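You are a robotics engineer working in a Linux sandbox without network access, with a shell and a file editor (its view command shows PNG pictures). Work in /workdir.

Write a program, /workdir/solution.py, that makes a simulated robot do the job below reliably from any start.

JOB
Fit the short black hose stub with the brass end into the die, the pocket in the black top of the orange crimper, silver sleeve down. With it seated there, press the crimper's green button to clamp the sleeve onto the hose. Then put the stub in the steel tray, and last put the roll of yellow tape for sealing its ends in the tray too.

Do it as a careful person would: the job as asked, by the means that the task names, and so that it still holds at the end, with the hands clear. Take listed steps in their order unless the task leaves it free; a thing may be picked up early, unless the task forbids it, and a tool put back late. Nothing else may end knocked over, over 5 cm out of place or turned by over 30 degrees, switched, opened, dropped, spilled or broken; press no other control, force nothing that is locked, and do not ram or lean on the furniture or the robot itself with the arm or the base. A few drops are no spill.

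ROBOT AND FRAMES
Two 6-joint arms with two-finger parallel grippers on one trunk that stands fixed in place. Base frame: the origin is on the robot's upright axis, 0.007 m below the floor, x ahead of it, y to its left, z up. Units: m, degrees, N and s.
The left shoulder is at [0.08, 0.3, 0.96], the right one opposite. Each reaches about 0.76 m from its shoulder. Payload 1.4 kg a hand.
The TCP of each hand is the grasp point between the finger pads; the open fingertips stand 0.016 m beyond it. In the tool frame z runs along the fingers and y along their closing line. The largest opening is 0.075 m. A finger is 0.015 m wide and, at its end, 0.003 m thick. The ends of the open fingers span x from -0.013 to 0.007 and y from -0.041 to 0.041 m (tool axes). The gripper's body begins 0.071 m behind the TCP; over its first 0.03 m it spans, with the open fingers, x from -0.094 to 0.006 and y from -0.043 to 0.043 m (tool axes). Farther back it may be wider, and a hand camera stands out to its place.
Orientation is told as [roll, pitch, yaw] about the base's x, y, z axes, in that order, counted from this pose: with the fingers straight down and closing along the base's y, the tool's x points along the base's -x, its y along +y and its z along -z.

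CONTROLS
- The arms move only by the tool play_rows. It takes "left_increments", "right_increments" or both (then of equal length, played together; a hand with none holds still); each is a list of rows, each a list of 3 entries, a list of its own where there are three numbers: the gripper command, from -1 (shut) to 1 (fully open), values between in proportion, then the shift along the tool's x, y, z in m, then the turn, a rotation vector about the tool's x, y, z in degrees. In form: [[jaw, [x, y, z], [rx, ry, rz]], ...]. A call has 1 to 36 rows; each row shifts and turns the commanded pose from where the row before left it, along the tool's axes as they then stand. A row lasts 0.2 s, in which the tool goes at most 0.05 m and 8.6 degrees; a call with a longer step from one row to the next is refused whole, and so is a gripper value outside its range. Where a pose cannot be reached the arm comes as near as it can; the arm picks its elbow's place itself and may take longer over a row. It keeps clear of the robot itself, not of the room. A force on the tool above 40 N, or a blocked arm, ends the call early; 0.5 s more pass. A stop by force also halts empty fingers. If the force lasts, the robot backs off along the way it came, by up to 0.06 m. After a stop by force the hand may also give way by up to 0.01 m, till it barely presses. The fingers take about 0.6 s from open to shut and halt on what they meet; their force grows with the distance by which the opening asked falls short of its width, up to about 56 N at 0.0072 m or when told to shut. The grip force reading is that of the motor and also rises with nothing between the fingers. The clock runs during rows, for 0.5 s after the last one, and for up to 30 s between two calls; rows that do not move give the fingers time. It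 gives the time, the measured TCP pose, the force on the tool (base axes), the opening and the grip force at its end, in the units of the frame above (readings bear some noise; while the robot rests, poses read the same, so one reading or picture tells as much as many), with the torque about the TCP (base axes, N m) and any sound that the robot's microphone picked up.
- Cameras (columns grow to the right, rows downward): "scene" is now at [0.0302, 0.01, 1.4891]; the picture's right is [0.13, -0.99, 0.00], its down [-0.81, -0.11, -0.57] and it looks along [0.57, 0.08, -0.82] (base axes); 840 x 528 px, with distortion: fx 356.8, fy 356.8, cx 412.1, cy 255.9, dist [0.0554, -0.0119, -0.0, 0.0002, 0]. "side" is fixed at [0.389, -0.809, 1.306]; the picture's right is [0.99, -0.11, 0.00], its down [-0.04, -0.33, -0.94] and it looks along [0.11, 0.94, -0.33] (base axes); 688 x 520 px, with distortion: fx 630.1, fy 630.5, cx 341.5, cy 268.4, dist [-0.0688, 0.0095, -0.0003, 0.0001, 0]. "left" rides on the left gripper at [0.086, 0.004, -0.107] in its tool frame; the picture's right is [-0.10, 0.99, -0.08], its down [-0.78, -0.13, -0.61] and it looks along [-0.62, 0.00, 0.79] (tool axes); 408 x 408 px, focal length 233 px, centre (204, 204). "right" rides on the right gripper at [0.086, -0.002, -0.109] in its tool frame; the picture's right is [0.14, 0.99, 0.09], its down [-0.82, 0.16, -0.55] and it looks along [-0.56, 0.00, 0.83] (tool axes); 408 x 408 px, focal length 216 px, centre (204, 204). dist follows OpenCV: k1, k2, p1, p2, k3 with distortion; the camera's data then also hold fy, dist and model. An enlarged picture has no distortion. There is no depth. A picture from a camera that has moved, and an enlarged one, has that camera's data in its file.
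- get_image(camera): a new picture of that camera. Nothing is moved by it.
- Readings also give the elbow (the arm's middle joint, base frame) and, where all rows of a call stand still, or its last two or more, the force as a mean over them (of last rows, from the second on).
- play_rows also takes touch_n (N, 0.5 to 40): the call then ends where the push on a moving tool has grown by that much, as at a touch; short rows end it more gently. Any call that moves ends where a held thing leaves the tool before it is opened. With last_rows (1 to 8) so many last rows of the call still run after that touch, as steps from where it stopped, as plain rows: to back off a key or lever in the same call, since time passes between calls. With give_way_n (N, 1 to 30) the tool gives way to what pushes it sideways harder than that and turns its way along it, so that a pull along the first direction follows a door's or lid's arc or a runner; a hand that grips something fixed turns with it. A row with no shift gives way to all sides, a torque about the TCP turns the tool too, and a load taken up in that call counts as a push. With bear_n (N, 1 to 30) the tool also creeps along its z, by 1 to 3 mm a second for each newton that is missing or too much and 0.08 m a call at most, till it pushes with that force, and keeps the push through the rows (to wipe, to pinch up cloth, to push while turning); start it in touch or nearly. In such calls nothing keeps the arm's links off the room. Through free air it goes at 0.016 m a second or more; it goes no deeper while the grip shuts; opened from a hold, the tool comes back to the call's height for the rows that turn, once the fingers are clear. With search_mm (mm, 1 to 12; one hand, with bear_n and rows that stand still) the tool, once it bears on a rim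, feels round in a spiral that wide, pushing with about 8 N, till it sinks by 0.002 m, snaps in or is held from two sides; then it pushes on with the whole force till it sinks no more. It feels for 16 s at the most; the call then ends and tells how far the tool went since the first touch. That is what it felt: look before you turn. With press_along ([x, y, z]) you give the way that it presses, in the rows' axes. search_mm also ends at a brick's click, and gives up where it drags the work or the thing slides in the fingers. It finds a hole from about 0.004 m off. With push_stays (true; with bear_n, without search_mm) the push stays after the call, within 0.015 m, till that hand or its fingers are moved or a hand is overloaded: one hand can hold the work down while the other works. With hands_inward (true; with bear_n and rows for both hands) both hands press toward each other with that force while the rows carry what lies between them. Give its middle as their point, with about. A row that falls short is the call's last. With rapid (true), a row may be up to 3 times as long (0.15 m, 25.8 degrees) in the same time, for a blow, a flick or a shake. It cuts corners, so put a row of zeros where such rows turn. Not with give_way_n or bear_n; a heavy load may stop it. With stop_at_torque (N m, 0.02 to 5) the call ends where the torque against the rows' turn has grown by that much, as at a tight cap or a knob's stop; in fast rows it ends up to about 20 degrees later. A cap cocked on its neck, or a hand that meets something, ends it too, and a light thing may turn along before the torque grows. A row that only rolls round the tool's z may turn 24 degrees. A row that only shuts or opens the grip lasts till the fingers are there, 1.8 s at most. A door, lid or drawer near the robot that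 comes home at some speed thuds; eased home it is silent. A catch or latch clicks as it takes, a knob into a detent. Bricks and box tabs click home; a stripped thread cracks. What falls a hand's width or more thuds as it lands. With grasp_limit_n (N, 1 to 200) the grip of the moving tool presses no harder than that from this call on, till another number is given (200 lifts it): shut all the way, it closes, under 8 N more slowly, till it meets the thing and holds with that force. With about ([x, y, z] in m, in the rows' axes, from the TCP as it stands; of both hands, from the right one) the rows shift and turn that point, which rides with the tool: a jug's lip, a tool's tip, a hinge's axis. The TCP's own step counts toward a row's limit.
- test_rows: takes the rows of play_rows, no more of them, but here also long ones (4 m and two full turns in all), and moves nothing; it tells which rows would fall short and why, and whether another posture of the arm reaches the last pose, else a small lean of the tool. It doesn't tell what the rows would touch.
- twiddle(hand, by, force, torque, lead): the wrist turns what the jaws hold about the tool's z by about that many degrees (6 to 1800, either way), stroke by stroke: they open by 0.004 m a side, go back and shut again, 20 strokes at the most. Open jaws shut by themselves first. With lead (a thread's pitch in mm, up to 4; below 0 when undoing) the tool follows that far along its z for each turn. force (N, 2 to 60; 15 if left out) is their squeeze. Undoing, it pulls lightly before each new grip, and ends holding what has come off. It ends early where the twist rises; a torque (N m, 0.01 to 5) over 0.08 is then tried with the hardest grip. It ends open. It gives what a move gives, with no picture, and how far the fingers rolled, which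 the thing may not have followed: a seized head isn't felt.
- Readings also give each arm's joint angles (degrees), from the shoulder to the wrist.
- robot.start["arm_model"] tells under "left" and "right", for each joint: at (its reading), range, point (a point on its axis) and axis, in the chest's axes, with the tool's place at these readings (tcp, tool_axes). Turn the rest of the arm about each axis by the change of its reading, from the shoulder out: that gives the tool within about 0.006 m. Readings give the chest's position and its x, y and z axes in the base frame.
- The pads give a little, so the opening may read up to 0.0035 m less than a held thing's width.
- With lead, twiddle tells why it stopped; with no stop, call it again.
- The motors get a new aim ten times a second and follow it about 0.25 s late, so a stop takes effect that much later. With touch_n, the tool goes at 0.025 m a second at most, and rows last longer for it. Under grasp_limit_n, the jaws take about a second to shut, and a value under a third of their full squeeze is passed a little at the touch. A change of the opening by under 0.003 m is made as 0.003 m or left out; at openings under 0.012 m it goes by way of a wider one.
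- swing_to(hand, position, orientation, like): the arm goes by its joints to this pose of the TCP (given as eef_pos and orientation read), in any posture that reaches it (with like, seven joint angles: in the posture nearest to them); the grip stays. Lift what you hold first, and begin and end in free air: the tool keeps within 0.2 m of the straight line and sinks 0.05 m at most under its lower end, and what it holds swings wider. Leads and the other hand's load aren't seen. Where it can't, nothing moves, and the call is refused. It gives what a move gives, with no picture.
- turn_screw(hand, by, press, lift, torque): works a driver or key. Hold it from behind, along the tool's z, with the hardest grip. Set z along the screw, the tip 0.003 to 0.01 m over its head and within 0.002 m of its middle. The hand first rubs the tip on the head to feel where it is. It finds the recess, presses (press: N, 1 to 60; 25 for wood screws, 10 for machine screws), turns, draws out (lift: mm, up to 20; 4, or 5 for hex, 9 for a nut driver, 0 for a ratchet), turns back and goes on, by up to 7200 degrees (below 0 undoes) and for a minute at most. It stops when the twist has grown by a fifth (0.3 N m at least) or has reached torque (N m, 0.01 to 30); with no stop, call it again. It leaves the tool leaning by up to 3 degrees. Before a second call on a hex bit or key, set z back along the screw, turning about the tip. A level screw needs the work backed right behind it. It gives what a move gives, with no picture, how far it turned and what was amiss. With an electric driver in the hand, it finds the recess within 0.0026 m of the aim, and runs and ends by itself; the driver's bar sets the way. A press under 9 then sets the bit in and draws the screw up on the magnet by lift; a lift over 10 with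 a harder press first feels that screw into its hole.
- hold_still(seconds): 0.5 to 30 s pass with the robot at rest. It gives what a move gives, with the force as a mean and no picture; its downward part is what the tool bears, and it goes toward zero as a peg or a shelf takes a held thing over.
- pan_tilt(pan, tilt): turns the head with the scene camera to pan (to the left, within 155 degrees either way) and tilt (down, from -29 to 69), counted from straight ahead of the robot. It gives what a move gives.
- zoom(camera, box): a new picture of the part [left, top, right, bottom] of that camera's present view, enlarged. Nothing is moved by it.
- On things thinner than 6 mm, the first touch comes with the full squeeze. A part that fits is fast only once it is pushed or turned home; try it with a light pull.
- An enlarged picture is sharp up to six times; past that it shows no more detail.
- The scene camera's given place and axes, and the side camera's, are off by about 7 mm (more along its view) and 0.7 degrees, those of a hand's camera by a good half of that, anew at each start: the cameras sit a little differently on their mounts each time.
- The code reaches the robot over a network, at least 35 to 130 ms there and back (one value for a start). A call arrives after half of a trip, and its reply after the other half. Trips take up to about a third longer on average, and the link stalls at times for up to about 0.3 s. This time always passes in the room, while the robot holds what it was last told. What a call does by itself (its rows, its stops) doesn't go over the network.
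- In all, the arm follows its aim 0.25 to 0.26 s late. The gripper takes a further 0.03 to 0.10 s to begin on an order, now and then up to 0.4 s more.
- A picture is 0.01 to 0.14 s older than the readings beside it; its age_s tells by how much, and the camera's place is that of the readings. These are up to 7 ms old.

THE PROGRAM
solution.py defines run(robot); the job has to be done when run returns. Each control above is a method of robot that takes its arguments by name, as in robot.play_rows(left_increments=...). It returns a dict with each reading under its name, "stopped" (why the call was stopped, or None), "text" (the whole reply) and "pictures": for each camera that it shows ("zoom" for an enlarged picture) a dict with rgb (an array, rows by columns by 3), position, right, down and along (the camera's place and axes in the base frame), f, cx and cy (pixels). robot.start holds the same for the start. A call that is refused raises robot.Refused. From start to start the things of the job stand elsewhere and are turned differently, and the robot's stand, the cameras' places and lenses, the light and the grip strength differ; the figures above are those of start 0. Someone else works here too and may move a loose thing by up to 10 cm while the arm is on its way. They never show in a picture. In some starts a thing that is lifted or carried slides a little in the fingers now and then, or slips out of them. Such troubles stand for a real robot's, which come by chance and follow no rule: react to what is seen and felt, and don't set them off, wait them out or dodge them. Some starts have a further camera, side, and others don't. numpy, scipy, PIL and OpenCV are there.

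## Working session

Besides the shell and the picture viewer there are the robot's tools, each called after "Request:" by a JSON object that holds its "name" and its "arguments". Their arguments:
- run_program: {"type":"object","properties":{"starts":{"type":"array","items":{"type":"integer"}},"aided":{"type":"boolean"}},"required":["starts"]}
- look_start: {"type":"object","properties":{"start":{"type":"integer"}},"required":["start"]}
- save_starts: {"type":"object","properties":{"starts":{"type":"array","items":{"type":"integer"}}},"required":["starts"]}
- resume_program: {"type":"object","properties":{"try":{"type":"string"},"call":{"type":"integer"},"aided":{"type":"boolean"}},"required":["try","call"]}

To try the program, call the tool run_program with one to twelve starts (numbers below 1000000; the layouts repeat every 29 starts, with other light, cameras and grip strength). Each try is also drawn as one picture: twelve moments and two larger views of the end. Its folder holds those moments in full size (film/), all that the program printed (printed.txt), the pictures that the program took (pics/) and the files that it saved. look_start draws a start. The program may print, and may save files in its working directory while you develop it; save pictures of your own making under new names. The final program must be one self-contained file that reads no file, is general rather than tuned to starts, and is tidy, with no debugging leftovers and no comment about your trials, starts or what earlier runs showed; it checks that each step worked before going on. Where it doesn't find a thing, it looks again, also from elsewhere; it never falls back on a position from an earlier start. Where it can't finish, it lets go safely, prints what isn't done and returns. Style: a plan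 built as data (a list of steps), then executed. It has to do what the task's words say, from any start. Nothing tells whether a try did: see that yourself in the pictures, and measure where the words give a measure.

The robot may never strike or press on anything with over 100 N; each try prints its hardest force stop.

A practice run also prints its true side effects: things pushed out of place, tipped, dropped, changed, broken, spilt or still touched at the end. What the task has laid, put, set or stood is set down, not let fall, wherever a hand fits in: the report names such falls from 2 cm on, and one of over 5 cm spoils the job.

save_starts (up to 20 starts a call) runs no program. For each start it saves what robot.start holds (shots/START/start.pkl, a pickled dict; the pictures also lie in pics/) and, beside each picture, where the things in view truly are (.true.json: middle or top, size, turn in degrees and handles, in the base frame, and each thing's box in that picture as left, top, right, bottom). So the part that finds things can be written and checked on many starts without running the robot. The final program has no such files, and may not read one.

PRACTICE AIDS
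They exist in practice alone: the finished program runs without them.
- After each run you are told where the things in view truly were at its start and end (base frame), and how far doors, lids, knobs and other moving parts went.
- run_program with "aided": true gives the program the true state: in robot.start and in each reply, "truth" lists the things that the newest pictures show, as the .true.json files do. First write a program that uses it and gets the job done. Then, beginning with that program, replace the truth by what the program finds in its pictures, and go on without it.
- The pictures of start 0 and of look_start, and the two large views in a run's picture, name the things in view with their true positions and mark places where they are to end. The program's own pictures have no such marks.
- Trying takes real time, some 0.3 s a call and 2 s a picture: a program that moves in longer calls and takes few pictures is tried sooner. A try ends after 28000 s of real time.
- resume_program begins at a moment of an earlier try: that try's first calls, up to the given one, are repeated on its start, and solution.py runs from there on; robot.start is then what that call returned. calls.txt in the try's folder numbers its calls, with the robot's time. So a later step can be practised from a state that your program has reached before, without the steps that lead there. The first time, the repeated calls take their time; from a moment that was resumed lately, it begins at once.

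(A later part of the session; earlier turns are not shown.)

```bash
cd /workdir && cat src/h_job.py
```

```text
# ----------------------------------------------------------------------- job

USUAL_BENCH_HEIGHT = 0.88
HEAD_AIMS = [(8, 48), (-15, 44), (30, 46), (8, 36)]
SIGHTING_POSES = {
    "right": [((-0.33, -0.10, 0.24), 35, 0), ((-0.25, -0.14, 0.24), 65, 0), ((-0.30, -0.20, 0.26), 50, 20)],
    "left": [((-0.29, 0.25, 0.24), 35, -35), ((-0.20, 0.24, 0.25), 55, -50), ((-0.28, 0.30, 0.28), 45, -45)],
}
WATCHING_POSES = [((-0.20, 0.27, 0.25), 50, -55), ((-0.25, 0.27, 0.27), 45, -45)]
STUB_MATCH, TAPE_MATCH, TRAY_MATCH, CRIMPER_MATCH = 0.42, 0.4, 0.48, 0.55


class Job:
    """The robot and what it knows of the bench."""

    def __init__(self, robot):
        self.link = Link(robot)
        self.head = Head(self.link)
        self.left, self.right = self.arms = Arm(self.link, "left"), Arm(self.link, "right")
        self.crimper = self.stub = self.holder = self.tray = self.tape = self.drill_press = None
        self.watch = None
        self.crimped = False

    @property
    def bench(self):
        return self.crimper.p[2]

    def crimper_corners(self):
        return self.crimper.out(np.vstack([part.corners for part in CRIMPER]))

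    def beside_crimper(self, arm, point, pitch, yaw):
        """A pose given in the crimper's frame, drawn toward the arm till it is in reach."""
        pose = self.crimper @ Pose(point, tool_axes(pitch, yaw))
        for _ in range(40):
            if arm.spare_reach(pose) > 0.02:
                return pose
            pose = pose.shifted(0.01 * unit(flat(arm.base - pose.p)))
        raise Trouble(f"the {arm.hand} arm cannot come near the crimper")

    def room(self, without=None):
        boxes = [(self.crimper, part.corners.min(0), part.corners.max(0)) for part in CRIMPER[:4]]
        boxes.append((self.holder, [-0.022, -0.088, 0], [0.022, 0.088, 0.036]))
        boxes.append((self.stub, STUB_SHAPE.min(0), STUB_SHAPE.max(0)))
        boxes.append((self.tape, TAPE_SHAPE.min(0), TAPE_SHAPE.max(0)))
        x, y = TRAY_HALF
        for low, high in (((-x, -y), (x, 0.004 - y)), ((-x, y - 0.004), (x, y)),
                          ((-x, -y), (0.004 - x, y)), ((x - 0.004, -y), (x, y))):
            boxes.append((self.tray, [*low, 0], [*high, TRAY_RIM]))
        if self.drill_press is not None:
            boxes.append((self.crimper, *self.drill_press))
        return Room(self.bench, [box for box in boxes if box[0] is not None and box[0] is not without])

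    def move(self, arm, goal):
        if arm is self.left:
            self.watch = None
        move(arm, self.room(), goal)

    def park(self, *arms):
        for arm in arms:
            if norm(arm.pose().p - parked(arm).p) > 0.04:
                self.move(arm, parked(arm))


def round_arm(arm, outward, reach, height, pitch):
    """A pose that points away from the arm's base, swung outward from straight ahead."""
    yaw = outward * arm.side
    return Pose(arm.base + rot("z", yaw) @ [reach, 0, height], tool_axes(pitch, yaw))


def parked(arm):
    return round_arm(arm, 45, 0.28, 0.16, 45)


def stub_ends(stub):
    return along_stub(stub, np.array([0, STUB_LENGTH]))


# ------------------------------------------------------------ steps: set-up

def check_hand_cameras(job):
    for arm in job.arms:
        now = arm.pose()
        arm.travel(Pose([min(now.p[0], 0.3), now.p[1], max(now.p[2], 1.0)], now.R))
        best = 0.3
        for outward, pitch in ((0, 80), (-20, 95), (0, 60)):
            arm.travel(round_arm(arm, outward, 0.32, 0.2, pitch))
            tips = [[0.007, y, z] for y in (-0.045, 0.045) for z in (FINGERTIP, -0.03)]
            view = arm.look(arm.pose().out(tips), 0.08)
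            view.pose = arm.given_mount
            mount, fit = fit_mount(view, arm.opening())
            if fit > best:
                arm.mount, best = mount, fit
            if best > 0.5:
                break
        arm.travel(parked(arm))


def find_crimper(job):
    for aim in HEAD_AIMS:
        job.crimper = guess_crimper(job.head.turn_to(*aim), USUAL_BENCH_HEIGHT)
        if job.crimper is None:
            continue
        view = job.head.look(job.crimper_corners(), 0.06)
        if align_to_crimper(view, job.crimper, 0.06, 5.0) > CRIMPER_MATCH:
            seen = view.given @ view.pose.inverse() @ job.crimper
            level = Pose(seen.p, rot("z", bearing(seen.R[:, 0])))
            job.head.correction = view.given.inverse() @ level @ job.crimper.inverse() @ view.pose
            job.crimper = level
            return
    raise Trouble("the crimper is not to be seen")


def calibrate_arms(job):
    for arm in job.arms:
        for place in SIGHTING_POSES[arm.hand]:
            if len(arm.sightings) < 2:
                arm.travel(job.beside_crimper(arm, *place))
                view = arm.look(job.crimper_corners())
                if align_to_crimper(view, job.crimper, 0.02, 5.0) > CRIMPER_MATCH:
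                    arm.learn(view, job.crimper.out(UP * DIE_FLOOR))
        arm.travel(parked(arm))
        if not arm.sightings:
            raise Trouble(f"the {arm.hand} hand's camera does not make out the crimper")


# ----------------------------------------------------- steps: finding things

def overviews(job):
    """Pictures of the bench with the arms out of the way: as the head stands, then with it turned."""
    job.park(*job.arms)
    home = job.head.aim
    yield job.head.look()
    for aim in HEAD_AIMS:
        view = job.head.turn_to(*aim)
        job.head.turn_to(*home)
        yield view


def locate_tray(job):
    for view in overviews(job):
        job.drill_press = job.drill_press or find_drill_press(view, job.crimper)
        tray, score = find_tray(view, job.crimper.out([-0.15, 0.25, 0]), 0.45)
        if score > TRAY_MATCH:
            job.tray = tray
            return
    raise Trouble("the tray is not to be seen")


def locate_tape(job):
    for view in overviews(job):
        tape, score = find_tape(view, job.bench)
        if score > TAPE_MATCH / 2:
            tape, (score,) = fit_tape([job.head.look(square(tape.p, 0.06))], tape, [0.004, 0.004, 0.0005], 1.0)
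            if score > TAPE_MATCH:
                job.tape = tape
                return
    raise Trouble("the roll of tape is not to be seen")


def look_from_aside(job, arm, points):
    """A hand camera's picture of these points, from well above the bench."""
    offset = np.mean(points, 0) - arm.base
    reach = np.clip(norm(flat(offset)) - 0.2, 0.25, 0.42)
    job.move(arm, round_arm(arm, bearing(offset) * arm.side, reach, job.bench + 0.25 - arm.base[2], 35))
    return arm.look(points, 0.3)


def locate_stub(job):
    for view in overviews(job):
        likenesses = stub_likenesses(view, job.bench)
        for arm in (job.right, job.left) if likenesses else ():
            aside = look_from_aside(job, arm, stub_ends(likenesses[0]))
            stub, scores = find_stub(view, aside, likenesses, job.bench)
            if min(scores) > STUB_MATCH:
                job.stub = stub
                job.park(job.left)
                return
            job.park(arm)
    raise Trouble("the hose stub is not to be seen")


def survey_bench(job):
    locate_tray(job)
    locate_tape(job)
    locate_stub(job)
    if lean_of(job.stub) < 15:
        job.holder = Pose([*job.stub.p[:2], job.bench], job.crimper.R)


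# ------------------------------------------------------ steps: the hose stub

GRASP_LEVEL = 0.103
GRASP_PITCH = 80.0
STUB_OPENING, STUB_RELEASE = 0.05, 0.034


def holds(arm):
    """Whether a hand still has its load; one that has lost it forgets it."""
    if arm.opening() < 0.009:
        arm.load = None
    return arm.load is not None


def check_hold(arm):
    if not holds(arm):
        raise Trouble("it slipped out of the fingers")


def plan_stub_grasp(job, arm):
    def option(around, pitch, level, beyond):
        axes = tool_axes(pitch, around)
        pose = job.stub @ Pose(UP * level - beyond * axes[:, 2], axes)
        wrist = arm.solve(pose)[0][4]
        return pose, ((pitch - GRASP_PITCH) / 10) ** 2 + ((level - GRASP_LEVEL) / 0.015) ** 2 \
            + (beyond / 0.006) ** 2 + (wrist / 40) ** 2

    bounds = [(-200, 200), (55, 105), (0.085, 0.11), (0, 0.008)]
    return choose_pose(arm, job.room(job.stub), STUB_OPENING, option, bounds)


def see_held_stub(arm):
    """Measure how the stub sits in the fingers, by the hand's own camera."""
    check_hold(arm)
    guess = arm.pose() @ arm.load
    stub, (score,) = fit_stub([arm.look(stub_ends(guess), 0.2)], guess, 0.005, 3.0)
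    if score > STUB_MATCH:
        arm.load = arm.pose().inverse() @ stub


def pick_up_stub(job):
    arm = job.right
    if holds(arm):
        return
    if job.stub is None:
        locate_stub(job)
    grasp = plan_stub_grasp(job, arm)
    if grasp is None:
        raise Trouble("the stub is out of reach")
    arm.grip(STUB_OPENING)
    job.move(arm, grasp.shifted(-0.05 * grasp.R[:, 2]))
    arm.settle(0.003)
    expected, job.stub = job.stub, None
    stub, (score,) = fit_stub([arm.look(stub_ends(expected), 0.2)], expected, 0.005, 2.0)
    shift = along_stub(stub, GRASP_LEVEL) - along_stub(expected, GRASP_LEVEL)
    if score < STUB_MATCH or norm(shift) > 0.02:
        raise Trouble("the stub is no longer where it was")
    grasp = grasp.shifted(shift)
    arm.go(grasp, 0.012)
    if not 0.011 < arm.grip(0) < 0.027:
        arm.grip(STUB_OPENING)
        arm.slide(grasp.shifted(-0.05 * grasp.R[:, 2]))
        raise Trouble("the fingers missed the stub")
    arm.load, arm.load_shape = arm.pose().inverse() @ expected.shifted(shift), STUB_SHAPE
    arm.follow([tilted_into_reach(arm, grasp.shifted(UP * rise)) for rise in np.arange(0.01, 0.071, 0.01)])
    arm.settle(0.003)
    see_held_stub(arm)


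def tilted_into_reach(arm, pose):
    """The pose, with the held stub tilted back about its foot as far as the arm's reach asks."""
    foot = pose.out(arm.load.p)
    for tilt in np.arange(0, 20, 0.5):
        axes = turn(-tilt * rot("z", arm.facing(foot))[:, 1]) @ pose.R
        tilted = Pose(foot - axes @ arm.load.p, axes)
        if arm.solve(tilted)[1] > 0.002:
            return tilted
    return pose


def upright(job, arm, height):
    """The pose that holds the stub upright over the die, the hand turned out of the head's view."""
    foot = job.crimper.out(UP * height)
    aside = np.clip((0.73 - norm(flat(foot - arm.base - arm.error[6:9]))) * 500, 0, 15)
    axes = tool_axes(GRASP_PITCH, arm.facing(foot) + aside)
    axes = turn_between(axes @ arm.load.R[:, 2], UP) @ axes
    return tilted_into_reach(arm, Pose(foot - axes @ arm.load.p, axes))


def watch_die(job):
    """Set the left hand's camera up as a second view of the die."""
    for place in WATCHING_POSES:
        if job.watch is None:
            job.move(job.left, job.beside_crimper(job.left, *place))
            view = job.left.look(job.crimper_corners())
            if align_to_crimper(view, job.crimper, 0.006, 1.5) > CRIMPER_MATCH:
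                job.watch = view.given.inverse() @ view.pose
    if job.watch is None:
        raise Trouble("the left hand's camera does not make out the crimper")


def two_views(job, points):
    aside = job.left.look(points, 0.08)
    aside.pose = aside.given @ job.watch
    return [job.head.look(points, 0.05), aside]


def watch_stub(job, guess):
    views = two_views(job, stub_ends(guess))
    hand = job.right.pose()
    for view in views:
        for points, _ in hand_shapes(job.right, job.right.opening())[1:4]:
            view.hide(hand.out(points))
    stub, scores = fit_stub(views, guess, 0.006, 3.0)
    if np.mean(scores) < STUB_MATCH:
        raise Trouble("the stub is not to be made out at the die")
    return stub


def is_seated(job, stub):
    foot = job.crimper.into(stub.p)
    return np.abs(foot[:2]).max() < 0.01 and abs(foot[2] - DIE_FLOOR) < 0.006


def seat_stub(job):
    arm = job.right
    watch_die(job)
    job.move(arm, upright(job, arm, DIE_RIM + 0.04))
    for height in (DIE_RIM + 0.025, DIE_RIM + 0.008, DIE_RIM - 0.014):
        foot = job.crimper.out(UP * height)
        for _ in range(4):
            arm.go(upright(job, arm, height), 0.008)
            check_hold(arm)
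            stub = watch_stub(job, arm.pose() @ arm.load)
            arm.load = arm.pose().inverse() @ stub
            if norm(flat(stub.p - foot)) < 0.0025:
                break
    arm.slide(upright(job, arm, DIE_FLOOR - 0.008), 0.006)
    stub = watch_stub(job, arm.pose() @ arm.load)
    if not is_seated(job, stub):
        arm.slide(upright(job, arm, DIE_RIM + 0.04), 0.01)
        raise Trouble("the stub did not go home in the die")
    let_go(arm, STUB_OPENING)
    job.stub = stub
    check_seat(job)


def check_seat(job):
    watch_die(job)
    expected, job.stub = job.stub, None
    job.stub = watch_stub(job, expected)
    if not is_seated(job, job.stub) or lean_of(job.stub) > 5:
        raise Trouble("the stub does not stand straight in the die")


def take_stub(job):
    pick_up_stub(job)


def let_go(arm, opening):
    """Hand the load's weight over, open the fingers and draw them back."""
    arm.sag = np.zeros(6)
    arm.slide(arm.pose())
    arm.grip(opening)
    arm.load = None
    arm.slide(arm.aimed().shifted(-0.06 * arm.aimed().R[:, 2]), 0.012)


# --------------------------------------------------------- steps: the button

SHUT_TIP = np.array([0.001, 0.0, FINGERTIP])
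CLAMPING_TRAVEL = 0.009


def plan_press(job, arm):
    """The pose in which the shut fingertips hold the button in."""
    face = job.crimper.out(BUTTON_FACE + [0.006, 0, 0.002])

    def option(pitch, yaw, roll):
        axes = job.crimper.R @ tool_axes(pitch, yaw) @ rot("z", roll)
        return Pose(face - axes @ SHUT_TIP, axes), ((90 - pitch) / 50) ** 2 + (yaw / 25) ** 2

    return choose_pose(arm, job.room(), 0.0, option, [(45, 80), (-20, 20), (-100, -50)])


def press_button(job):
    arm, inward = job.right, job.crimper.R[:, 0]
    press = plan_press(job, arm)
    if press is None:
        raise Trouble("the button is out of reach")
    arm.grip(0)
    job.move(arm, press.shifted(-0.05 * inward))
    arm.go(press.shifted(-0.02 * inward))
    check_seat(job)
    die = square(job.crimper.out([0, -0.04, DIE_RIM]), 0.05)
    at_rest = job.head.look(die)

    def clamps(seconds):
        job.link.call("hold_still", seconds=seconds)
        return jaw_travel(at_rest, job.head.look(die), job.crimper) > CLAMPING_TRAVEL

    for depth in (0.002, 0.007, 0.013, 0.02):
        free = arm.slide(press.shifted(depth * inward), 0.004)
        job.crimped = clamps(1.0) and clamps(3.0)
        if job.crimped or not free:
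            break
    arm.slide(press.shifted(-0.05 * inward), 0.012)
    if not job.crimped:
        raise Trouble("the jaw did not close on the sleeve")
    job.stub = watch_stub(job, job.stub)


# ----------------------------------------------------------- steps: the tray

TAPE_SPOTS = np.array([[x, y, 0] for x in (-0.068, 0.068) for y in (-0.028, 0.028)])
TAPE_GRIP_FORCE = 25


def gap_to_stub(stub, points):
    """Distance of points from the axis of a lying stub, seen from above."""
    levels = np.clip(stub.into(points)[..., 2], 0, STUB_LENGTH)
    return norm(flat(points - along_stub(stub, levels)))


def shortfall(value, wanted, scale):
    return (max(wanted - value, 0) / scale) ** 2


def awkwardness(arm, pose):
    """A small drawback for a wrist that is bent aside or rolled far."""
    joints = arm.solve(pose)[0]
    return (joints[4] / 60) ** 2 + (joints[5] / 300) ** 2


def resting(pose, points, height):
    """The pose, raised or lowered till the lowest of its points is at that height."""
    return pose.shifted(UP * (height - pose.out(points)[:, 2].min()))


def in_tray(job, points):
    places = job.tray.into(points)
    return np.all(np.abs(places[:, :2]) < TRAY_HALF + 0.004) and places[:, 2].mean() < TRAY_RIM


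def plan_stub_place(job, arm):
    axis = arm.load.R[:, 2]
    across = unit(np.cross(axis, UP))
    hand = Pose(arm.load.p, np.column_stack([np.cross(across, axis), across, axis])).inverse()
    lowest = np.vstack([hand_shapes(arm, arm.opening())[0][0], arm.load.out(STUB_SHAPE)])

    def option(x, y, heading, tilt):
        axes = rot("z", heading) @ rot("y", 90) @ rot("z", tilt)
        stub = Pose([x, y, 0] - axes[:, 2] * STUB_LENGTH / 2, axes)
        pose = resting(job.tray @ stub @ hand, lowest, job.bench + TRAY_FLOOR)
        crowding = shortfall(gap_to_stub(stub, TAPE_SPOTS).max(), 0.08, 0.03)
        return pose, crowding + (tilt / 60) ** 2 + awkwardness(arm, pose)

    bounds = [(-0.06, 0.06), (-0.055, 0.055), (-200, 200), (-45, 45)]
    return choose_pose(arm, job.room(), STUB_RELEASE, option, bounds)


def lay_in_tray(job, arm, plan_place, see_load, opening):
    """Carry a load over the tray, check both once more and set it down; gives its pose there."""
    job.park(*(other for other in job.arms if other is not arm))
    for _ in range(4):
        planned_tray, planned_load = job.tray, arm.load
        place = plan_place(job, arm)
        if place is None:
            raise Trouble("no place in the tray is in reach")
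        job.move(arm, place.shifted(UP * 0.06))
        arm.settle(0.004, 2)
        see_load(arm)
        job.tray, score = find_tray(job.head.look(square(job.tray.p, 0.22)), job.tray.p, 0.12)
        if score < TRAY_MATCH:
            job.tray = planned_tray
            locate_tray(job)
        rim = square(0, np.r_[TRAY_HALF, 0])
        tray_moved = norm(job.tray.out(rim)[:, None] - planned_tray.out(rim)).min(1).max()
        load_moved = norm(arm.load.out(arm.load_shape) - planned_load.out(arm.load_shape)).max()
        if tray_moved < 0.008 and load_moved < 0.005:
            break
    else:
        raise Trouble("the tray or the load does not keep still")
    arm.go(place.shifted(UP * 0.014), 0.012, 0.003)
    for depth in (0.004, 0.009, 0.014):
        if not arm.slide(place.shifted(-UP * depth), 0.005) or arm.pose().p[2] > place.p[2] - depth + 0.004:
            break
    check_hold(arm)
    laid = arm.pose() @ arm.load
    let_go(arm, opening)
    return laid


def see_stub_in_tray(job):
    view = job.head.look(square(job.tray.p, 0.16))
    fits = []
    for likeness in stub_likenesses(view, job.bench)[:3]:
        foot, top = view.at_height(view.pixels(stub_ends(likeness)), job.bench + TRAY_FLOOR + STUB_RADIUS)
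        if abs(norm(top - foot) - STUB_LENGTH) < 0.012:
            fits.append(fit_stub([view], axis_pose(foot, top - foot), [0.004, 0.004, 0.001], 1.0))
    for stub, (score,) in fits:
        if score > STUB_MATCH and in_tray(job, stub_ends(stub)):
            return stub
    return None


def lay_stub_in_tray(job):
    lay_in_tray(job, job.right, plan_stub_place, see_held_stub, STUB_RELEASE)
    job.park(job.right)


def check_stub_in_tray(job):
    locate_tray(job)
    job.stub = see_stub_in_tray(job)
    if job.stub is None:
        locate_stub(job)
        if not in_tray(job, stub_ends(job.stub)):
            raise Trouble("the stub is not in the tray")


# ----------------------------------------------------------- steps: the tape

def plan_tape_grasp(job, arm):
    """A grasp across the roll, with a tilt that will do over the tray as well."""
    room, tips = job.room(job.tape), hand_shapes(arm, FULL_OPENING)[0][0]

    def option(heading, tilt, x, y, heading_in_tray):
        axes = tool_axes(tilt, 0)
        hand = resting(Pose(axes @ [0.002, 0, -0.006], axes), tips, 0.0035)
        spot = Pose(job.tray.out([x, y, TRAY_FLOOR]), rot("z", heading_in_tray))
        grasp = job.tape @ Pose(np.zeros(3), rot("z", heading)) @ hand
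        crowding = shortfall(room.gaps(spot.out(TAPE_SHAPE)).min(), 0.014, 0.007)
        return grasp, spot @ hand, crowding + (tilt / 80) ** 2 + awkwardness(arm, grasp) + awkwardness(arm, spot @ hand)

    bounds = [(-110, 110), (0, 50), (-0.07, 0.07), (-0.03, 0.03), (-130, 80)]
    return choose_pose(arm, room, FULL_OPENING, option, bounds)


def see_held_tape(arm):
    """Measure how the roll sits in the fingers, by the hand's own camera."""
    check_hold(arm)
    guess = arm.pose() @ arm.load
    tape, (score,) = fit_tape([arm.look(guess.out(TAPE_SHAPE), 0.2)], guess, 0.005, 4.0)
    if score > 0.75 * TAPE_MATCH:
        arm.load = arm.pose().inverse() @ tape


def pick_up_tape(job):
    arm = job.left
    if holds(arm):
        return
    locate_tape(job)
    grasp = plan_tape_grasp(job, arm)
    if grasp is None:
        raise Trouble("the roll is out of reach")
    arm.grip(FULL_OPENING)
    back = unit(UP - grasp.R[:, 2])
    job.move(arm, grasp.shifted(0.06 * back))
    for distance in (0.045, 0.028):
        arm.go(grasp.shifted(distance * back), 0.01)
        tape, (score,) = fit_tape([arm.look(job.tape.out(TAPE_SHAPE), 0.2)], job.tape, 0.006, 1.5)
        shift = tape.p - job.tape.p
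        if score < TAPE_MATCH or norm(shift) > 0.02:
            raise Trouble("the roll is no longer where it was")
        grasp, job.tape = grasp.shifted(shift), job.tape.shifted(shift)
    arm.go(grasp, 0.006, 0.002)
    if not abs(arm.grip(0, TAPE_GRIP_FORCE) - 2 * TAPE_RADIUS) < 0.007:
        let_go(arm, FULL_OPENING)
        raise Trouble("the fingers missed the roll")
    arm.load, arm.load_shape, job.tape = arm.pose().inverse() @ job.tape, TAPE_SHAPE, None
    arm.slide(grasp.shifted(0.06 * back), 0.012)
    see_held_tape(arm)


def plan_tape_place(job, arm):
    hand = arm.load.inverse()
    lowest = np.vstack([hand_shapes(arm, arm.opening())[0][0], arm.load.out(TAPE_SHAPE)])

    def option(x, y, heading, *tilt):
        tape = Pose(job.tray.out([x, y, 0]), turn([*tilt, 0]) @ rot("z", heading))
        pose = resting(tape @ hand, lowest, job.bench + TRAY_FLOOR)
        return pose, (norm(tilt) / 8) ** 2 + awkwardness(arm, pose)

    bounds = [(-0.08, 0.08), (-0.04, 0.04), (-180, 180), (-12, 12), (-12, 12)]
    return choose_pose(arm, job.room(), FULL_OPENING, option, bounds, -0.3)


def lay_tape_in_tray(job):
    job.tape = lay_in_tray(job, job.left, plan_tape_place, see_held_tape, FULL_OPENING)
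    job.park(job.left)


def check_tape_in_tray(job):
    locate_tray(job)
    locate_tape(job)
    if not in_tray(job, job.tape.out(TAPE_SHAPE)):
        raise Trouble("the roll is not in the tray")


# ---------------------------------------------------------------------- plan

Step = collections.namedtuple("Step", "name action tries resume")

PLAN = [
    Step("check the hands' cameras", check_hand_cameras, 2, check_hand_cameras),
    Step("find the crimper", find_crimper, 2, find_crimper),
    Step("calibrate the arms", calibrate_arms, 2, calibrate_arms),
    Step("find the tray, the tape and the stub", survey_bench, 2, survey_bench),
    Step("pick up the stub", pick_up_stub, 5, pick_up_stub),
    Step("seat the stub in the die", seat_stub, 5, pick_up_stub),
    Step("press the green button", press_button, 3, press_button),
    Step("take the stub from the die", take_stub, 5, take_stub),
    Step("lay the stub in the tray", lay_stub_in_tray, 4, take_stub),
    Step("see that the stub is in the tray", check_stub_in_tray, 3, take_stub),
    Step("pick up the tape", pick_up_tape, 6, pick_up_tape),
    Step("lay the tape in the tray", lay_tape_in_tray, 4, pick_up_tape),
    Step("see that the tape is in the tray", check_tape_in_tray, 3, pick_up_tape),
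]


def run(robot):
    job = Job(robot)
    actions = [step.action for step in PLAN]
    failures = collections.Counter()
    index = 0
    while index < len(PLAN):
        step = PLAN[index]
        try:
            step.action(job)
        except Trouble as trouble:
            print(f"Could not {step.name}: {trouble}.")
            failures[step] += 1
            if failures[step] >= step.tries:
                print("Not done: " + "; ".join(rest.name for rest in PLAN[index:]) + ".")
                return
            index = actions.index(step.resume)
        else:
            print(f"Done: {step.name}.")
            index += 1
```

```bash
cd /workdir && cat src/c_crimper.py src/d_stub.py src/e_things.py
```

```text
# ------------------------------------------------------------------- crimper
# Its frame: origin on the bench under the die, x into its front face, z up.

DIE_FLOOR = 0.060
DIE_RIM = 0.095
BUTTON_FACE = np.array([-0.105, -0.100, 0.036])


class Solid:
    """A convex part of the crimper."""

    def __init__(self, corners, orange):
        self.corners, self.orange = np.array(corners), orange
        self.faces = np.unique(ConvexHull(self.corners).equations.round(7), axis=0)

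    def hit(self, eye, rays):
        """Distance along each ray to the part, infinite where it misses."""
        rate = rays @ self.faces[:, :3].T + 1e-12
        cut = -(self.faces[:, :3] @ eye + self.faces[:, 3]) / rate
        near = np.where(rate < 0, cut, 0).max(-1)
        return np.where(near < np.where(rate > 0, cut, np.inf).min(-1), near, np.inf)


def box(low, high, bevel):
    middle, half = (np.array(high) + low) / 2, (np.array(high) - low) / 2
    return [middle + np.array(signs) * (half - bevel * (1 - keep))
            for signs in itertools.product((-1, 1), repeat=3) for keep in np.eye(3)]


def drum(ends, height, radius):
    angles = np.linspace(0, 2 * np.pi, 24, endpoint=False)
    return [[radius * np.cos(a), y, height + radius * np.sin(a)] for a in angles for y in ends]


CRIMPER = [
    Solid(box([-0.0905, -0.190, 0.008], [0.0885, 0.190, 0.060], 0.004), True),
    Solid(box([-0.0455, -0.191, 0.058], [0.0455, -0.0865, 0.080], 0.002), True),
    Solid(drum([-0.1905, -0.086], 0.100, 0.040), True),
    Solid(box([-0.050, -0.0855, 0.060], [0.050, 0.1195, 0.094], 0.002), False),
    Solid(box([-0.091, -0.0095, 0.020], [-0.090, 0.1495, 0.047], 0.0), False),
]


def first_hit(eye, rays):
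    """Index of the crimper part that each ray meets (-1: none), and its distance."""
    hits = np.array([part.hit(eye, rays) for part in CRIMPER])
    return np.where(np.isfinite(hits.min(0)), hits.argmin(0), -1), hits.min(0)


def parts_at(view, crimper, pixels):
    return first_hit(crimper.into(view.pose.p), view.rays(pixels) @ crimper.R)[0]


def is_orange(parts):
    return np.array([part.orange for part in CRIMPER] + [False])[parts]


def orange_of(view):
    """How much each pixel is the crimper's paint, from 0 to 1."""
    r, g, b = cv2.split(blur(view.rgb, 0.8))
    chroma = np.clip(np.minimum(r - b, 2.2 * (r - g)), 0, None)
    paint = (chroma > 0.6 * r) & (chroma > 50)
    level = np.percentile(chroma[paint], 60) if paint.sum() > 50 else 150.0
    return np.clip((chroma / level - 0.25) / 0.55, 0, 1).astype(np.float32)


def crimper_outline(view, crimper):
    """Points on the visible borders of the paint, with picture normals that leave it."""
    points, normals, owners = [], [], []
    for index, part in enumerate(CRIMPER):
        corners = crimper.out(part.corners)
        corners = corners[view.depth(corners) > 0.01]
        if len(corners) < 4:
            continue
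        ring = corners[cv2.convexHull(view.pixels(corners).astype(np.float32), returnPoints=False)[:, 0]]
        for a, b in zip(ring, np.roll(ring, -1, 0)):
            count = int(norm(b - a) / 0.005)
            along = unit(view.pixels(b) - view.pixels(a))
            points += [a + (b - a) * (k + 0.5) / count for k in range(count)]
            normals += [[along[1], -along[0]]] * count
            owners += [index] * count
    points, normals = np.reshape(points, (-1, 3)), np.reshape(normals, (-1, 2))
    pixels = view.pixels(points)
    inner, outer = (parts_at(view, crimper, pixels + side * normals) for side in (-1.0, 2.5))
    keep = (inner == owners) & (is_orange(inner) != is_orange(outer)) & view.inside(pixels, 4)
    return points[keep], (normals * np.where(is_orange(inner), 1, -1)[:, None])[keep]


def align_to_crimper(view, crimper, shift=0.012, angle=4.0):
    """Correct view.pose by the crimper's outline; gives the share of the outline that fits."""
    orange, start = orange_of(view), view.pose
    step = int(view.size[0] // 100)
    drawn = is_orange(parts_at(view, crimper, view.grid(step))).astype(np.float32)
    if drawn.sum() < 50:
        return 0.0
    pad = int(view.f * np.radians(2.2 * angle) / step) + 2
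    seen = np.pad(orange[::step, ::step] - 0.4, pad)
    best = cv2.minMaxLoc(cv2.matchTemplate(seen, drawn - 0.7 * blur(drawn, 3), cv2.TM_CCORR))[3]
    middle = view.grid(step)[drawn > 0].mean(0)
    swing = np.cross(view.rays(middle + (np.array(best) - pad) * step), view.rays(middle))

    def moved(x):
        return Pose(start.p + x[:3], turn(x[3:]) @ start.R)

    x = np.r_[0, 0, 0, np.degrees(swing)]
    for reach in (24, 16, 10, 6, 4, 3):
        view.pose = moved(x)
        points, normals = crimper_outline(view, crimper)
        if len(points) < 40:
            break
        pixels = view.pixels(points)
        offset, strength = falling_edges(orange, pixels, normals, reach)
        found = strength > 0.15
        if found.sum() < 30:
            break
        goal = pixels + normals * offset[:, None]

        def misses(x):
            return ((view.pixels(points, moved(x)) - goal) * normals).sum(1)[found]

        x = robust_fit(misses, x, [shift] * 3 + [angle] * 3, reach / 6)
    else:
        view.pose = moved(x)
        return (np.abs(misses(x)) < 1.3).sum() / len(points)
    view.pose = start
    return 0.0


def guess_crimper(view, bench):
    """Rough pose of the crimper from its green button and the paint round it, or None."""
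    orange = orange_of(view)
    r, g, b = cv2.split(blur(view.rgb, 0.8))
    best, best_score = None, 0.3
    for blob in blobs(g - np.maximum(r, b) > 0.25 * g + 6, 8):
        middle = blob.mean(0)
        ring = middle + 0.028 * view.f * np.array([[-1, 0], [1, 0], [-0.7, -0.7], [0, -1], [0.7, -0.7]])
        if sample(orange, ring).mean() < 0.4:
            continue
        face = view.at_height(middle, bench + BUTTON_FACE[2])
        for yaw in range(-40, 41, 4):
            pose = Pose(face - rot("z", yaw) @ BUTTON_FACE, rot("z", yaw))
            points, normals = crimper_outline(view, pose)
            if len(points) < 100:
                continue
            pixels = view.pixels(points)
            score = (sample(orange, pixels - 4 * normals) - sample(orange, pixels + 4 * normals)).mean()
            if score > best_score:
                best, best_score = pose, score
    return best


def jaw_travel(before, after, crimper):
    """How far the jaw has gone toward the die between two pictures."""
    cell, span = 0.0005, 70
    track = crimper.out([[[x, y, DIE_RIM - 0.002] for x in (-0.008, -0.006, 0.006, 0.008)]
                         for y in np.arange(-0.064, -0.01, cell)])
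    old, new = (view.tones(view.pixels(track), 1.5).mean((1, 2)) for view in (before, after))
    return cell * np.argmin([np.abs(new[k:k + span] - old[:span]).sum() for k in range(len(new) - span)])


# ----------------------------------------------------------------- hose stub
# Its frame: origin at the sleeve's end, z toward the brass end.

STUB_LENGTH = 0.150
STUB_RADIUS = 0.012
SLEEVE_END, SLEEVE_RADIUS = 0.036, 0.0115
BRASS_START, BRASS_RADIUS = 0.1275, 0.0112
HOSE_RADIUS = 0.0085


def along_stub(stub, distance):
    return stub.p + np.multiply.outer(distance, stub.R[:, 2])


def lean_of(stub):
    return np.degrees(np.arccos(np.clip(stub.R[2, 2], -1, 1)))


def brassiness(rgb):
    r, g, b = np.moveaxis(rgb, -1, 0)
    hue = (g - b) / np.maximum(r - b, 1)
    return np.clip(((r - b) / (r + 10) - 0.25) / 0.3, 0, 1) * np.clip((hue - 0.2) / 0.15, 0, 1)


def blackness(rgb):
    high, low = rgb.max(-1), rgb.min(-1)
    return np.clip((130 - high) / 60, 0, 1) * np.clip((45 - (high - low)) / 20, 0, 1)


def stub_score(view, feet, axes, width):
    """How well stubs with these feet and axes match a picture, from 0 to 1."""
    eye = view.pose.p - feet
    eye_level = (eye * axes).sum(1)
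    near = unit(eye - axes * eye_level[:, None])[:, None]
    feet, axes = feet[:, None], axes[:, None]
    side = np.cross(axes, near)

    def surface(level, toward, aside):
        return feet + axes * level[..., None] + near * toward[..., None] + side * aside[..., None]

    def flanks(start, end, radius, count):
        level, sign = np.repeat(np.linspace(start, end, count), 2), np.tile([-1.0, 1.0], count)
        return view.contrast(surface(level, 0 * sign, radius * sign), side * sign[:, None], width)

    def rim(level, from_above, from_below):
        radius = np.where(eye_level > level, from_above, from_below)[:, None]
        angle = np.radians([-35, -12, 12, 35])
        points = surface(np.full(4, level), radius * np.cos(angle), radius * np.sin(angle))
        return view.contrast(points, axes, width)[0].mean(1)

    def face(start, end, radius, count):
        level, angle = np.repeat(np.linspace(start, end, count), 2), np.tile([-0.6, 0.6], count)
        return view.colours(surface(level, radius * np.cos(angle), radius * np.sin(angle)))

    hose, lighter = flanks(SLEEVE_END + 0.008, BRASS_START - 0.008, HOSE_RADIUS, 10)
    black = blackness(face(SLEEVE_END + 0.008, BRASS_START - 0.008, HOSE_RADIUS, 6)).mean(1)
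    nut = face(BRASS_START + 0.004, STUB_LENGTH - 0.004, BRASS_RADIUS, 3)
    brass = np.maximum(brassiness(nut), np.clip((nut[..., 1] - 225) / 30, 0, 0.8)).mean(1)
    wrong_end = brassiness(face(0.018, SLEEVE_END - 0.004, SLEEVE_RADIUS, 2)).mean(1) * (axes[:, 0, 2] < 0.5)
    edges = (0.36 * (hose * np.where(lighter, 1, 0.4)).mean(1)
             + 0.14 * flanks(BRASS_START + 0.004, STUB_LENGTH - 0.004, BRASS_RADIUS, 3)[0].mean(1)
             + 0.08 * flanks(0.005, SLEEVE_END - 0.003, SLEEVE_RADIUS, 4)[0].mean(1)
             + 0.16 * rim(BRASS_START, BRASS_RADIUS, BRASS_RADIUS)
             + 0.10 * rim(STUB_LENGTH, -BRASS_RADIUS, BRASS_RADIUS)
             + 0.12 * rim(SLEEVE_END, HOSE_RADIUS, SLEEVE_RADIUS)
             + 0.04 * rim(0.0, SLEEVE_RADIUS, -SLEEVE_RADIUS))
    return (0.85 * edges + 0.15 * brass) * (0.4 + 0.6 * black) * (1 - 0.3 * wrong_end ** 2)


def fit_stub(views, guess, shift, lean):
    """The stub's pose near a guess (shift: along base x, y, z), and its score in each view."""
    middle = along_stub(guess, STUB_LENGTH / 2)

    def place(x):
        axes = unit(guess.R[:, 2] + np.radians(x[:, 3:]) @ guess.R[:, :2].T)
        return middle + x[:, :3] - axes * STUB_LENGTH / 2, axes

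    def score(x, width):
        return sum(stub_score(view, *place(x), width) for view in views)

    best, _ = search(score, np.r_[shift * np.ones(3), lean, lean], 0.004, 0.0006)
    feet, axes = place(best[None])
    stub = Pose(feet[0], turn_between(guess.R[:, 2], axes[0]) @ guess.R)
    return stub, [stub_score(view, feet, axes, 0.001)[0] for view in views]


def stub_likenesses(view, bench):
    """Poses of the stub that match the dark streaks of one picture; their depth is still open."""
    level = (SLEEVE_END + BRASS_START) / 2
    breadth = 2 * HOSE_RADIUS * view.f / view.depth(view.at_height(view.size / 2, bench))
    tone = np.log(blur(view.rgb, 1.0).max(-1) + TONE_FLOOR)
    disc = cv2.getStructuringElement(cv2.MORPH_ELLIPSE, (2 * int(breadth) + 1,) * 2)
    streaks = blur(cv2.morphologyEx(tone, cv2.MORPH_BLACKHAT, disc) * blackness(view.rgb), breadth / 4)
    pixels = view.grid(breadth / 2.5).reshape(-1, 2)
    pixels = pixels[np.argsort(-sample(streaks, pixels))[:1200]]
    lying = [rot("z", yaw)[:, 0] for yaw in range(0, 360, 12)]
    likenesses = []
    for height, ways in ((level + 0.02, [UP]), (STUB_RADIUS, lying)):
        axes = np.tile(ways, (len(pixels), 1))
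        feet = np.repeat(view.at_height(pixels, bench + height), len(ways), 0) - axes * level
        scores = stub_score(view, feet, axes, 0.004)
        for _ in range(3):
            best = scores.argmax()
            stub, (score,) = fit_stub([view], axis_pose(feet[best], axes[best]), 0.008, 8.0)
            if score > 0.4:
                likenesses.append((stub, score))
            scores[norm(feet - feet[best]) < 0.04] = 0
    return [stub for stub, _ in sorted(likenesses, key=lambda likeness: -likeness[1])]


def find_stub(first, second, likenesses, bench):
    """The likeness in the first view that the second bears out best, at its true depth, and its scores."""
    fits = []
    for likeness in likenesses:
        offset = along_stub(likeness, STUB_LENGTH / 2) - first.pose.p
        ray = unit(offset)
        scales = ((bench + np.arange(0.005, 0.17, 0.003) - first.pose.p[2]) / offset[2])[:, None]
        across = scales * (likeness.R[:, 2] - ray * (likeness.R[:, 2] @ ray))
        inward = np.sqrt(np.maximum(1 - norm(across) ** 2, 0))[:, None] * ray
        axes = unit(np.vstack([across + inward, across - inward]))
        feet = np.tile(first.pose.p + scales * offset, (2, 1)) - axes * STUB_LENGTH / 2
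        best = stub_score(second, feet, axes, 0.005).argmax()
        fits.append(fit_stub([first, second], axis_pose(feet[best], axes[best]), 0.007, 6.0))
    return max(fits, key=lambda fit: np.prod(fit[1]))


# ------------------------------------------------------------- tray and tape
# Their frames: origin in the middle of the underside, z up.

TRAY_HALF = np.array([0.120, 0.080])
TRAY_RIM = 0.035
TRAY_FLOOR = 0.003
TAPE_RADIUS, TAPE_BORE, TAPE_HEIGHT = 0.033, 0.019, 0.019


def square(middle, half):
    return middle + half * np.array([[-1, -1, 0], [1, -1, 0], [1, 1, 0], [-1, 1, 0]])


def find_tray(view, middle, span):
    """The tray's pose within span of a point on the bench, by its straight edges, and its score."""
    cell = 0.002
    half = int((span + norm(TRAY_HALF)) / cell)
    tone = np.log(blur(view.rgb, 0.7).mean(-1) + TONE_FLOOR)
    best, best_score = None, 0.0
    for yaw in range(0, 90, 2):
        frame = Pose(middle, rot("z", yaw))
        edges = np.zeros((2, 2 * half + 1, 2 * half + 1), np.float32)
        for height, weight, slack in ((TRAY_RIM, 0.65, 3), (TRAY_FLOOR, 0.35, 5)):
            corners = view.pixels(frame.out(square(UP * height, half * cell)))
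            cells = square(np.full(3, half), half)[:, 1::-1]
            warp = cv2.getPerspectiveTransform(np.float32(corners), np.float32(cells))
            plan = cv2.warpPerspective(tone, warp, edges.shape[1:], borderMode=cv2.BORDER_REPLICATE)
            for axis in (0, 1):
                slope = np.abs(ndimage.uniform_filter1d(np.gradient(plan, axis=axis), 15, 1 - axis))
                slope = np.maximum(slope - 0.006, 0)
                edges[axis] += weight * ndimage.uniform_filter1d(slope / (slope + 0.03), slack, axis)
        for quarter, size in ((0, TRAY_HALF), (90, TRAY_HALF[::-1])):
            reach = ((size - 0.001) / cell).astype(int)
            score = 1.0
            for axis in (0, 1):
                side = ndimage.uniform_filter1d(edges[axis], 2 * reach[1 - axis] - 9, 1 - axis) + 0.05
                score = score * np.roll(side, reach[axis], axis) * np.roll(side, -reach[axis], axis)
            border = half - int(span / cell)
            score = score[border:-border, border:-border]
            if score.max() > best_score:
                place = (np.array(np.unravel_index(score.argmax(), score.shape)) + border - half) * cell
                best, best_score = frame @ Pose([*place, 0], rot("z", quarter)), score.max()
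    return best, best_score ** 0.25 - 0.05


def yellowness(rgb):
    r, g, b = np.moveaxis(rgb, -1, 0)
    return (np.clip((np.minimum(r, g) - b - 20) / 60, 0, 1)
            * np.clip((g / (r + 1) - 0.55) / 0.1, 0, 1) * np.clip((1.25 - g / (r + 1)) / 0.1, 0, 1))


def tape_score(view, bases, axes, width):
    """How well rolls with these bases and axes match a picture, from 0 to 1."""
    eye = view.pose.p - bases
    near = unit(eye - axes * (eye * axes).sum(1)[:, None])[:, None]
    bases, axes = bases[:, None], axes[:, None]
    angles = np.radians(np.arange(7.5, 360, 15))[:, None]
    outward = near * np.cos(angles) + np.cross(axes, near) * np.sin(angles)
    reach = max(width * view.f / max(np.median(view.depth(bases)), 0.03), 1.2)

    def border(points, leaving):
        pixels = view.pixels(points)
        step = unit(view.pixels(points + 1e-4 * leaving) - pixels) * reach
        inner, outer = (np.exp(view.tones(pixels + way * step, reach / 2.5)) - TONE_FLOOR for way in (-1, 1))
        chroma = [rgb[..., 1] - rgb[..., 2] for rgb in (inner, outer)]
        fall = np.clip(1 - chroma[1] / np.maximum(chroma[0], 1), 0, 1)
        return (yellowness(inner) * fall * view.inside(pixels)).mean(1)

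    outline = bases + outward * TAPE_RADIUS + axes * TAPE_HEIGHT * (np.cos(angles) < 0)
    return 0.6 * border(outline, outward) + 0.4 * border(bases + outward * TAPE_BORE + axes * TAPE_HEIGHT, -outward)


def fit_tape(views, guess, shift, lean):
    """The roll's pose near a guess (shift: along base x, y, z), and its score in each view."""
    def place(x):
        return guess.p + x[:, :3], unit(guess.R[:, 2] + np.radians(x[:, 3:]) @ guess.R[:, :2].T)

    def score(x, width):
        return sum(tape_score(view, *place(x), width) for view in views)

    best, _ = search(score, np.r_[shift * np.ones(3), lean, lean], 0.005, 0.0006, count=800)
    bases, axes = place(best[None])
    tape = Pose(bases[0], turn_between(guess.R[:, 2], axes[0]) @ guess.R)
    return tape, [tape_score(view, bases, axes, 0.002)[0] for view in views]


def find_tape(view, bench):
    """The best match of the roll among the yellow patches of a picture, and its score."""
    best, best_score = None, 0.0
    for blob in blobs(yellowness(blur(view.rgb, 0.8)) > 0.7, 30):
        middle = view.at_height(blob.mean(0), bench + 0.7 * TAPE_HEIGHT)
        area = len(blob) * (view.depth(middle) / view.f) ** 2
        if 0.0005 < area < 0.008 and norm(flat(middle)) < 1.1:
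            guess = Pose([middle[0], middle[1], bench], np.eye(3))
            tape, (score,) = fit_tape([view], guess, [0.01, 0.01, 0.0005], 1.0)
            if score > best_score:
                best, best_score = tape, score
    return best, best_score


def find_drill_press(view, crimper):
    """Lowest and highest corner (crimper's frame) of the space over the drill press's teal base, or None."""
    r, g, b = cv2.split(blur(view.rgb, 1.5))
    places = crimper.into(view.at_height(view.grid(1), crimper.p[2] + 0.02))
    teal = (g - r > 0.15 * g + 2) & (b - r > 0.05 * b) & (b < 1.4 * g) & (np.abs(places[..., 0]) < 0.28)
    for blob in blobs(teal, 0.002 * view.f ** 2)[:1]:
        low, high = np.percentile(sample(places.astype(np.float32), blob), [0.5, 99.5], 0)
        return np.r_[low[:2], 0.0], np.r_[high[:2], 0.15]
    return None
```

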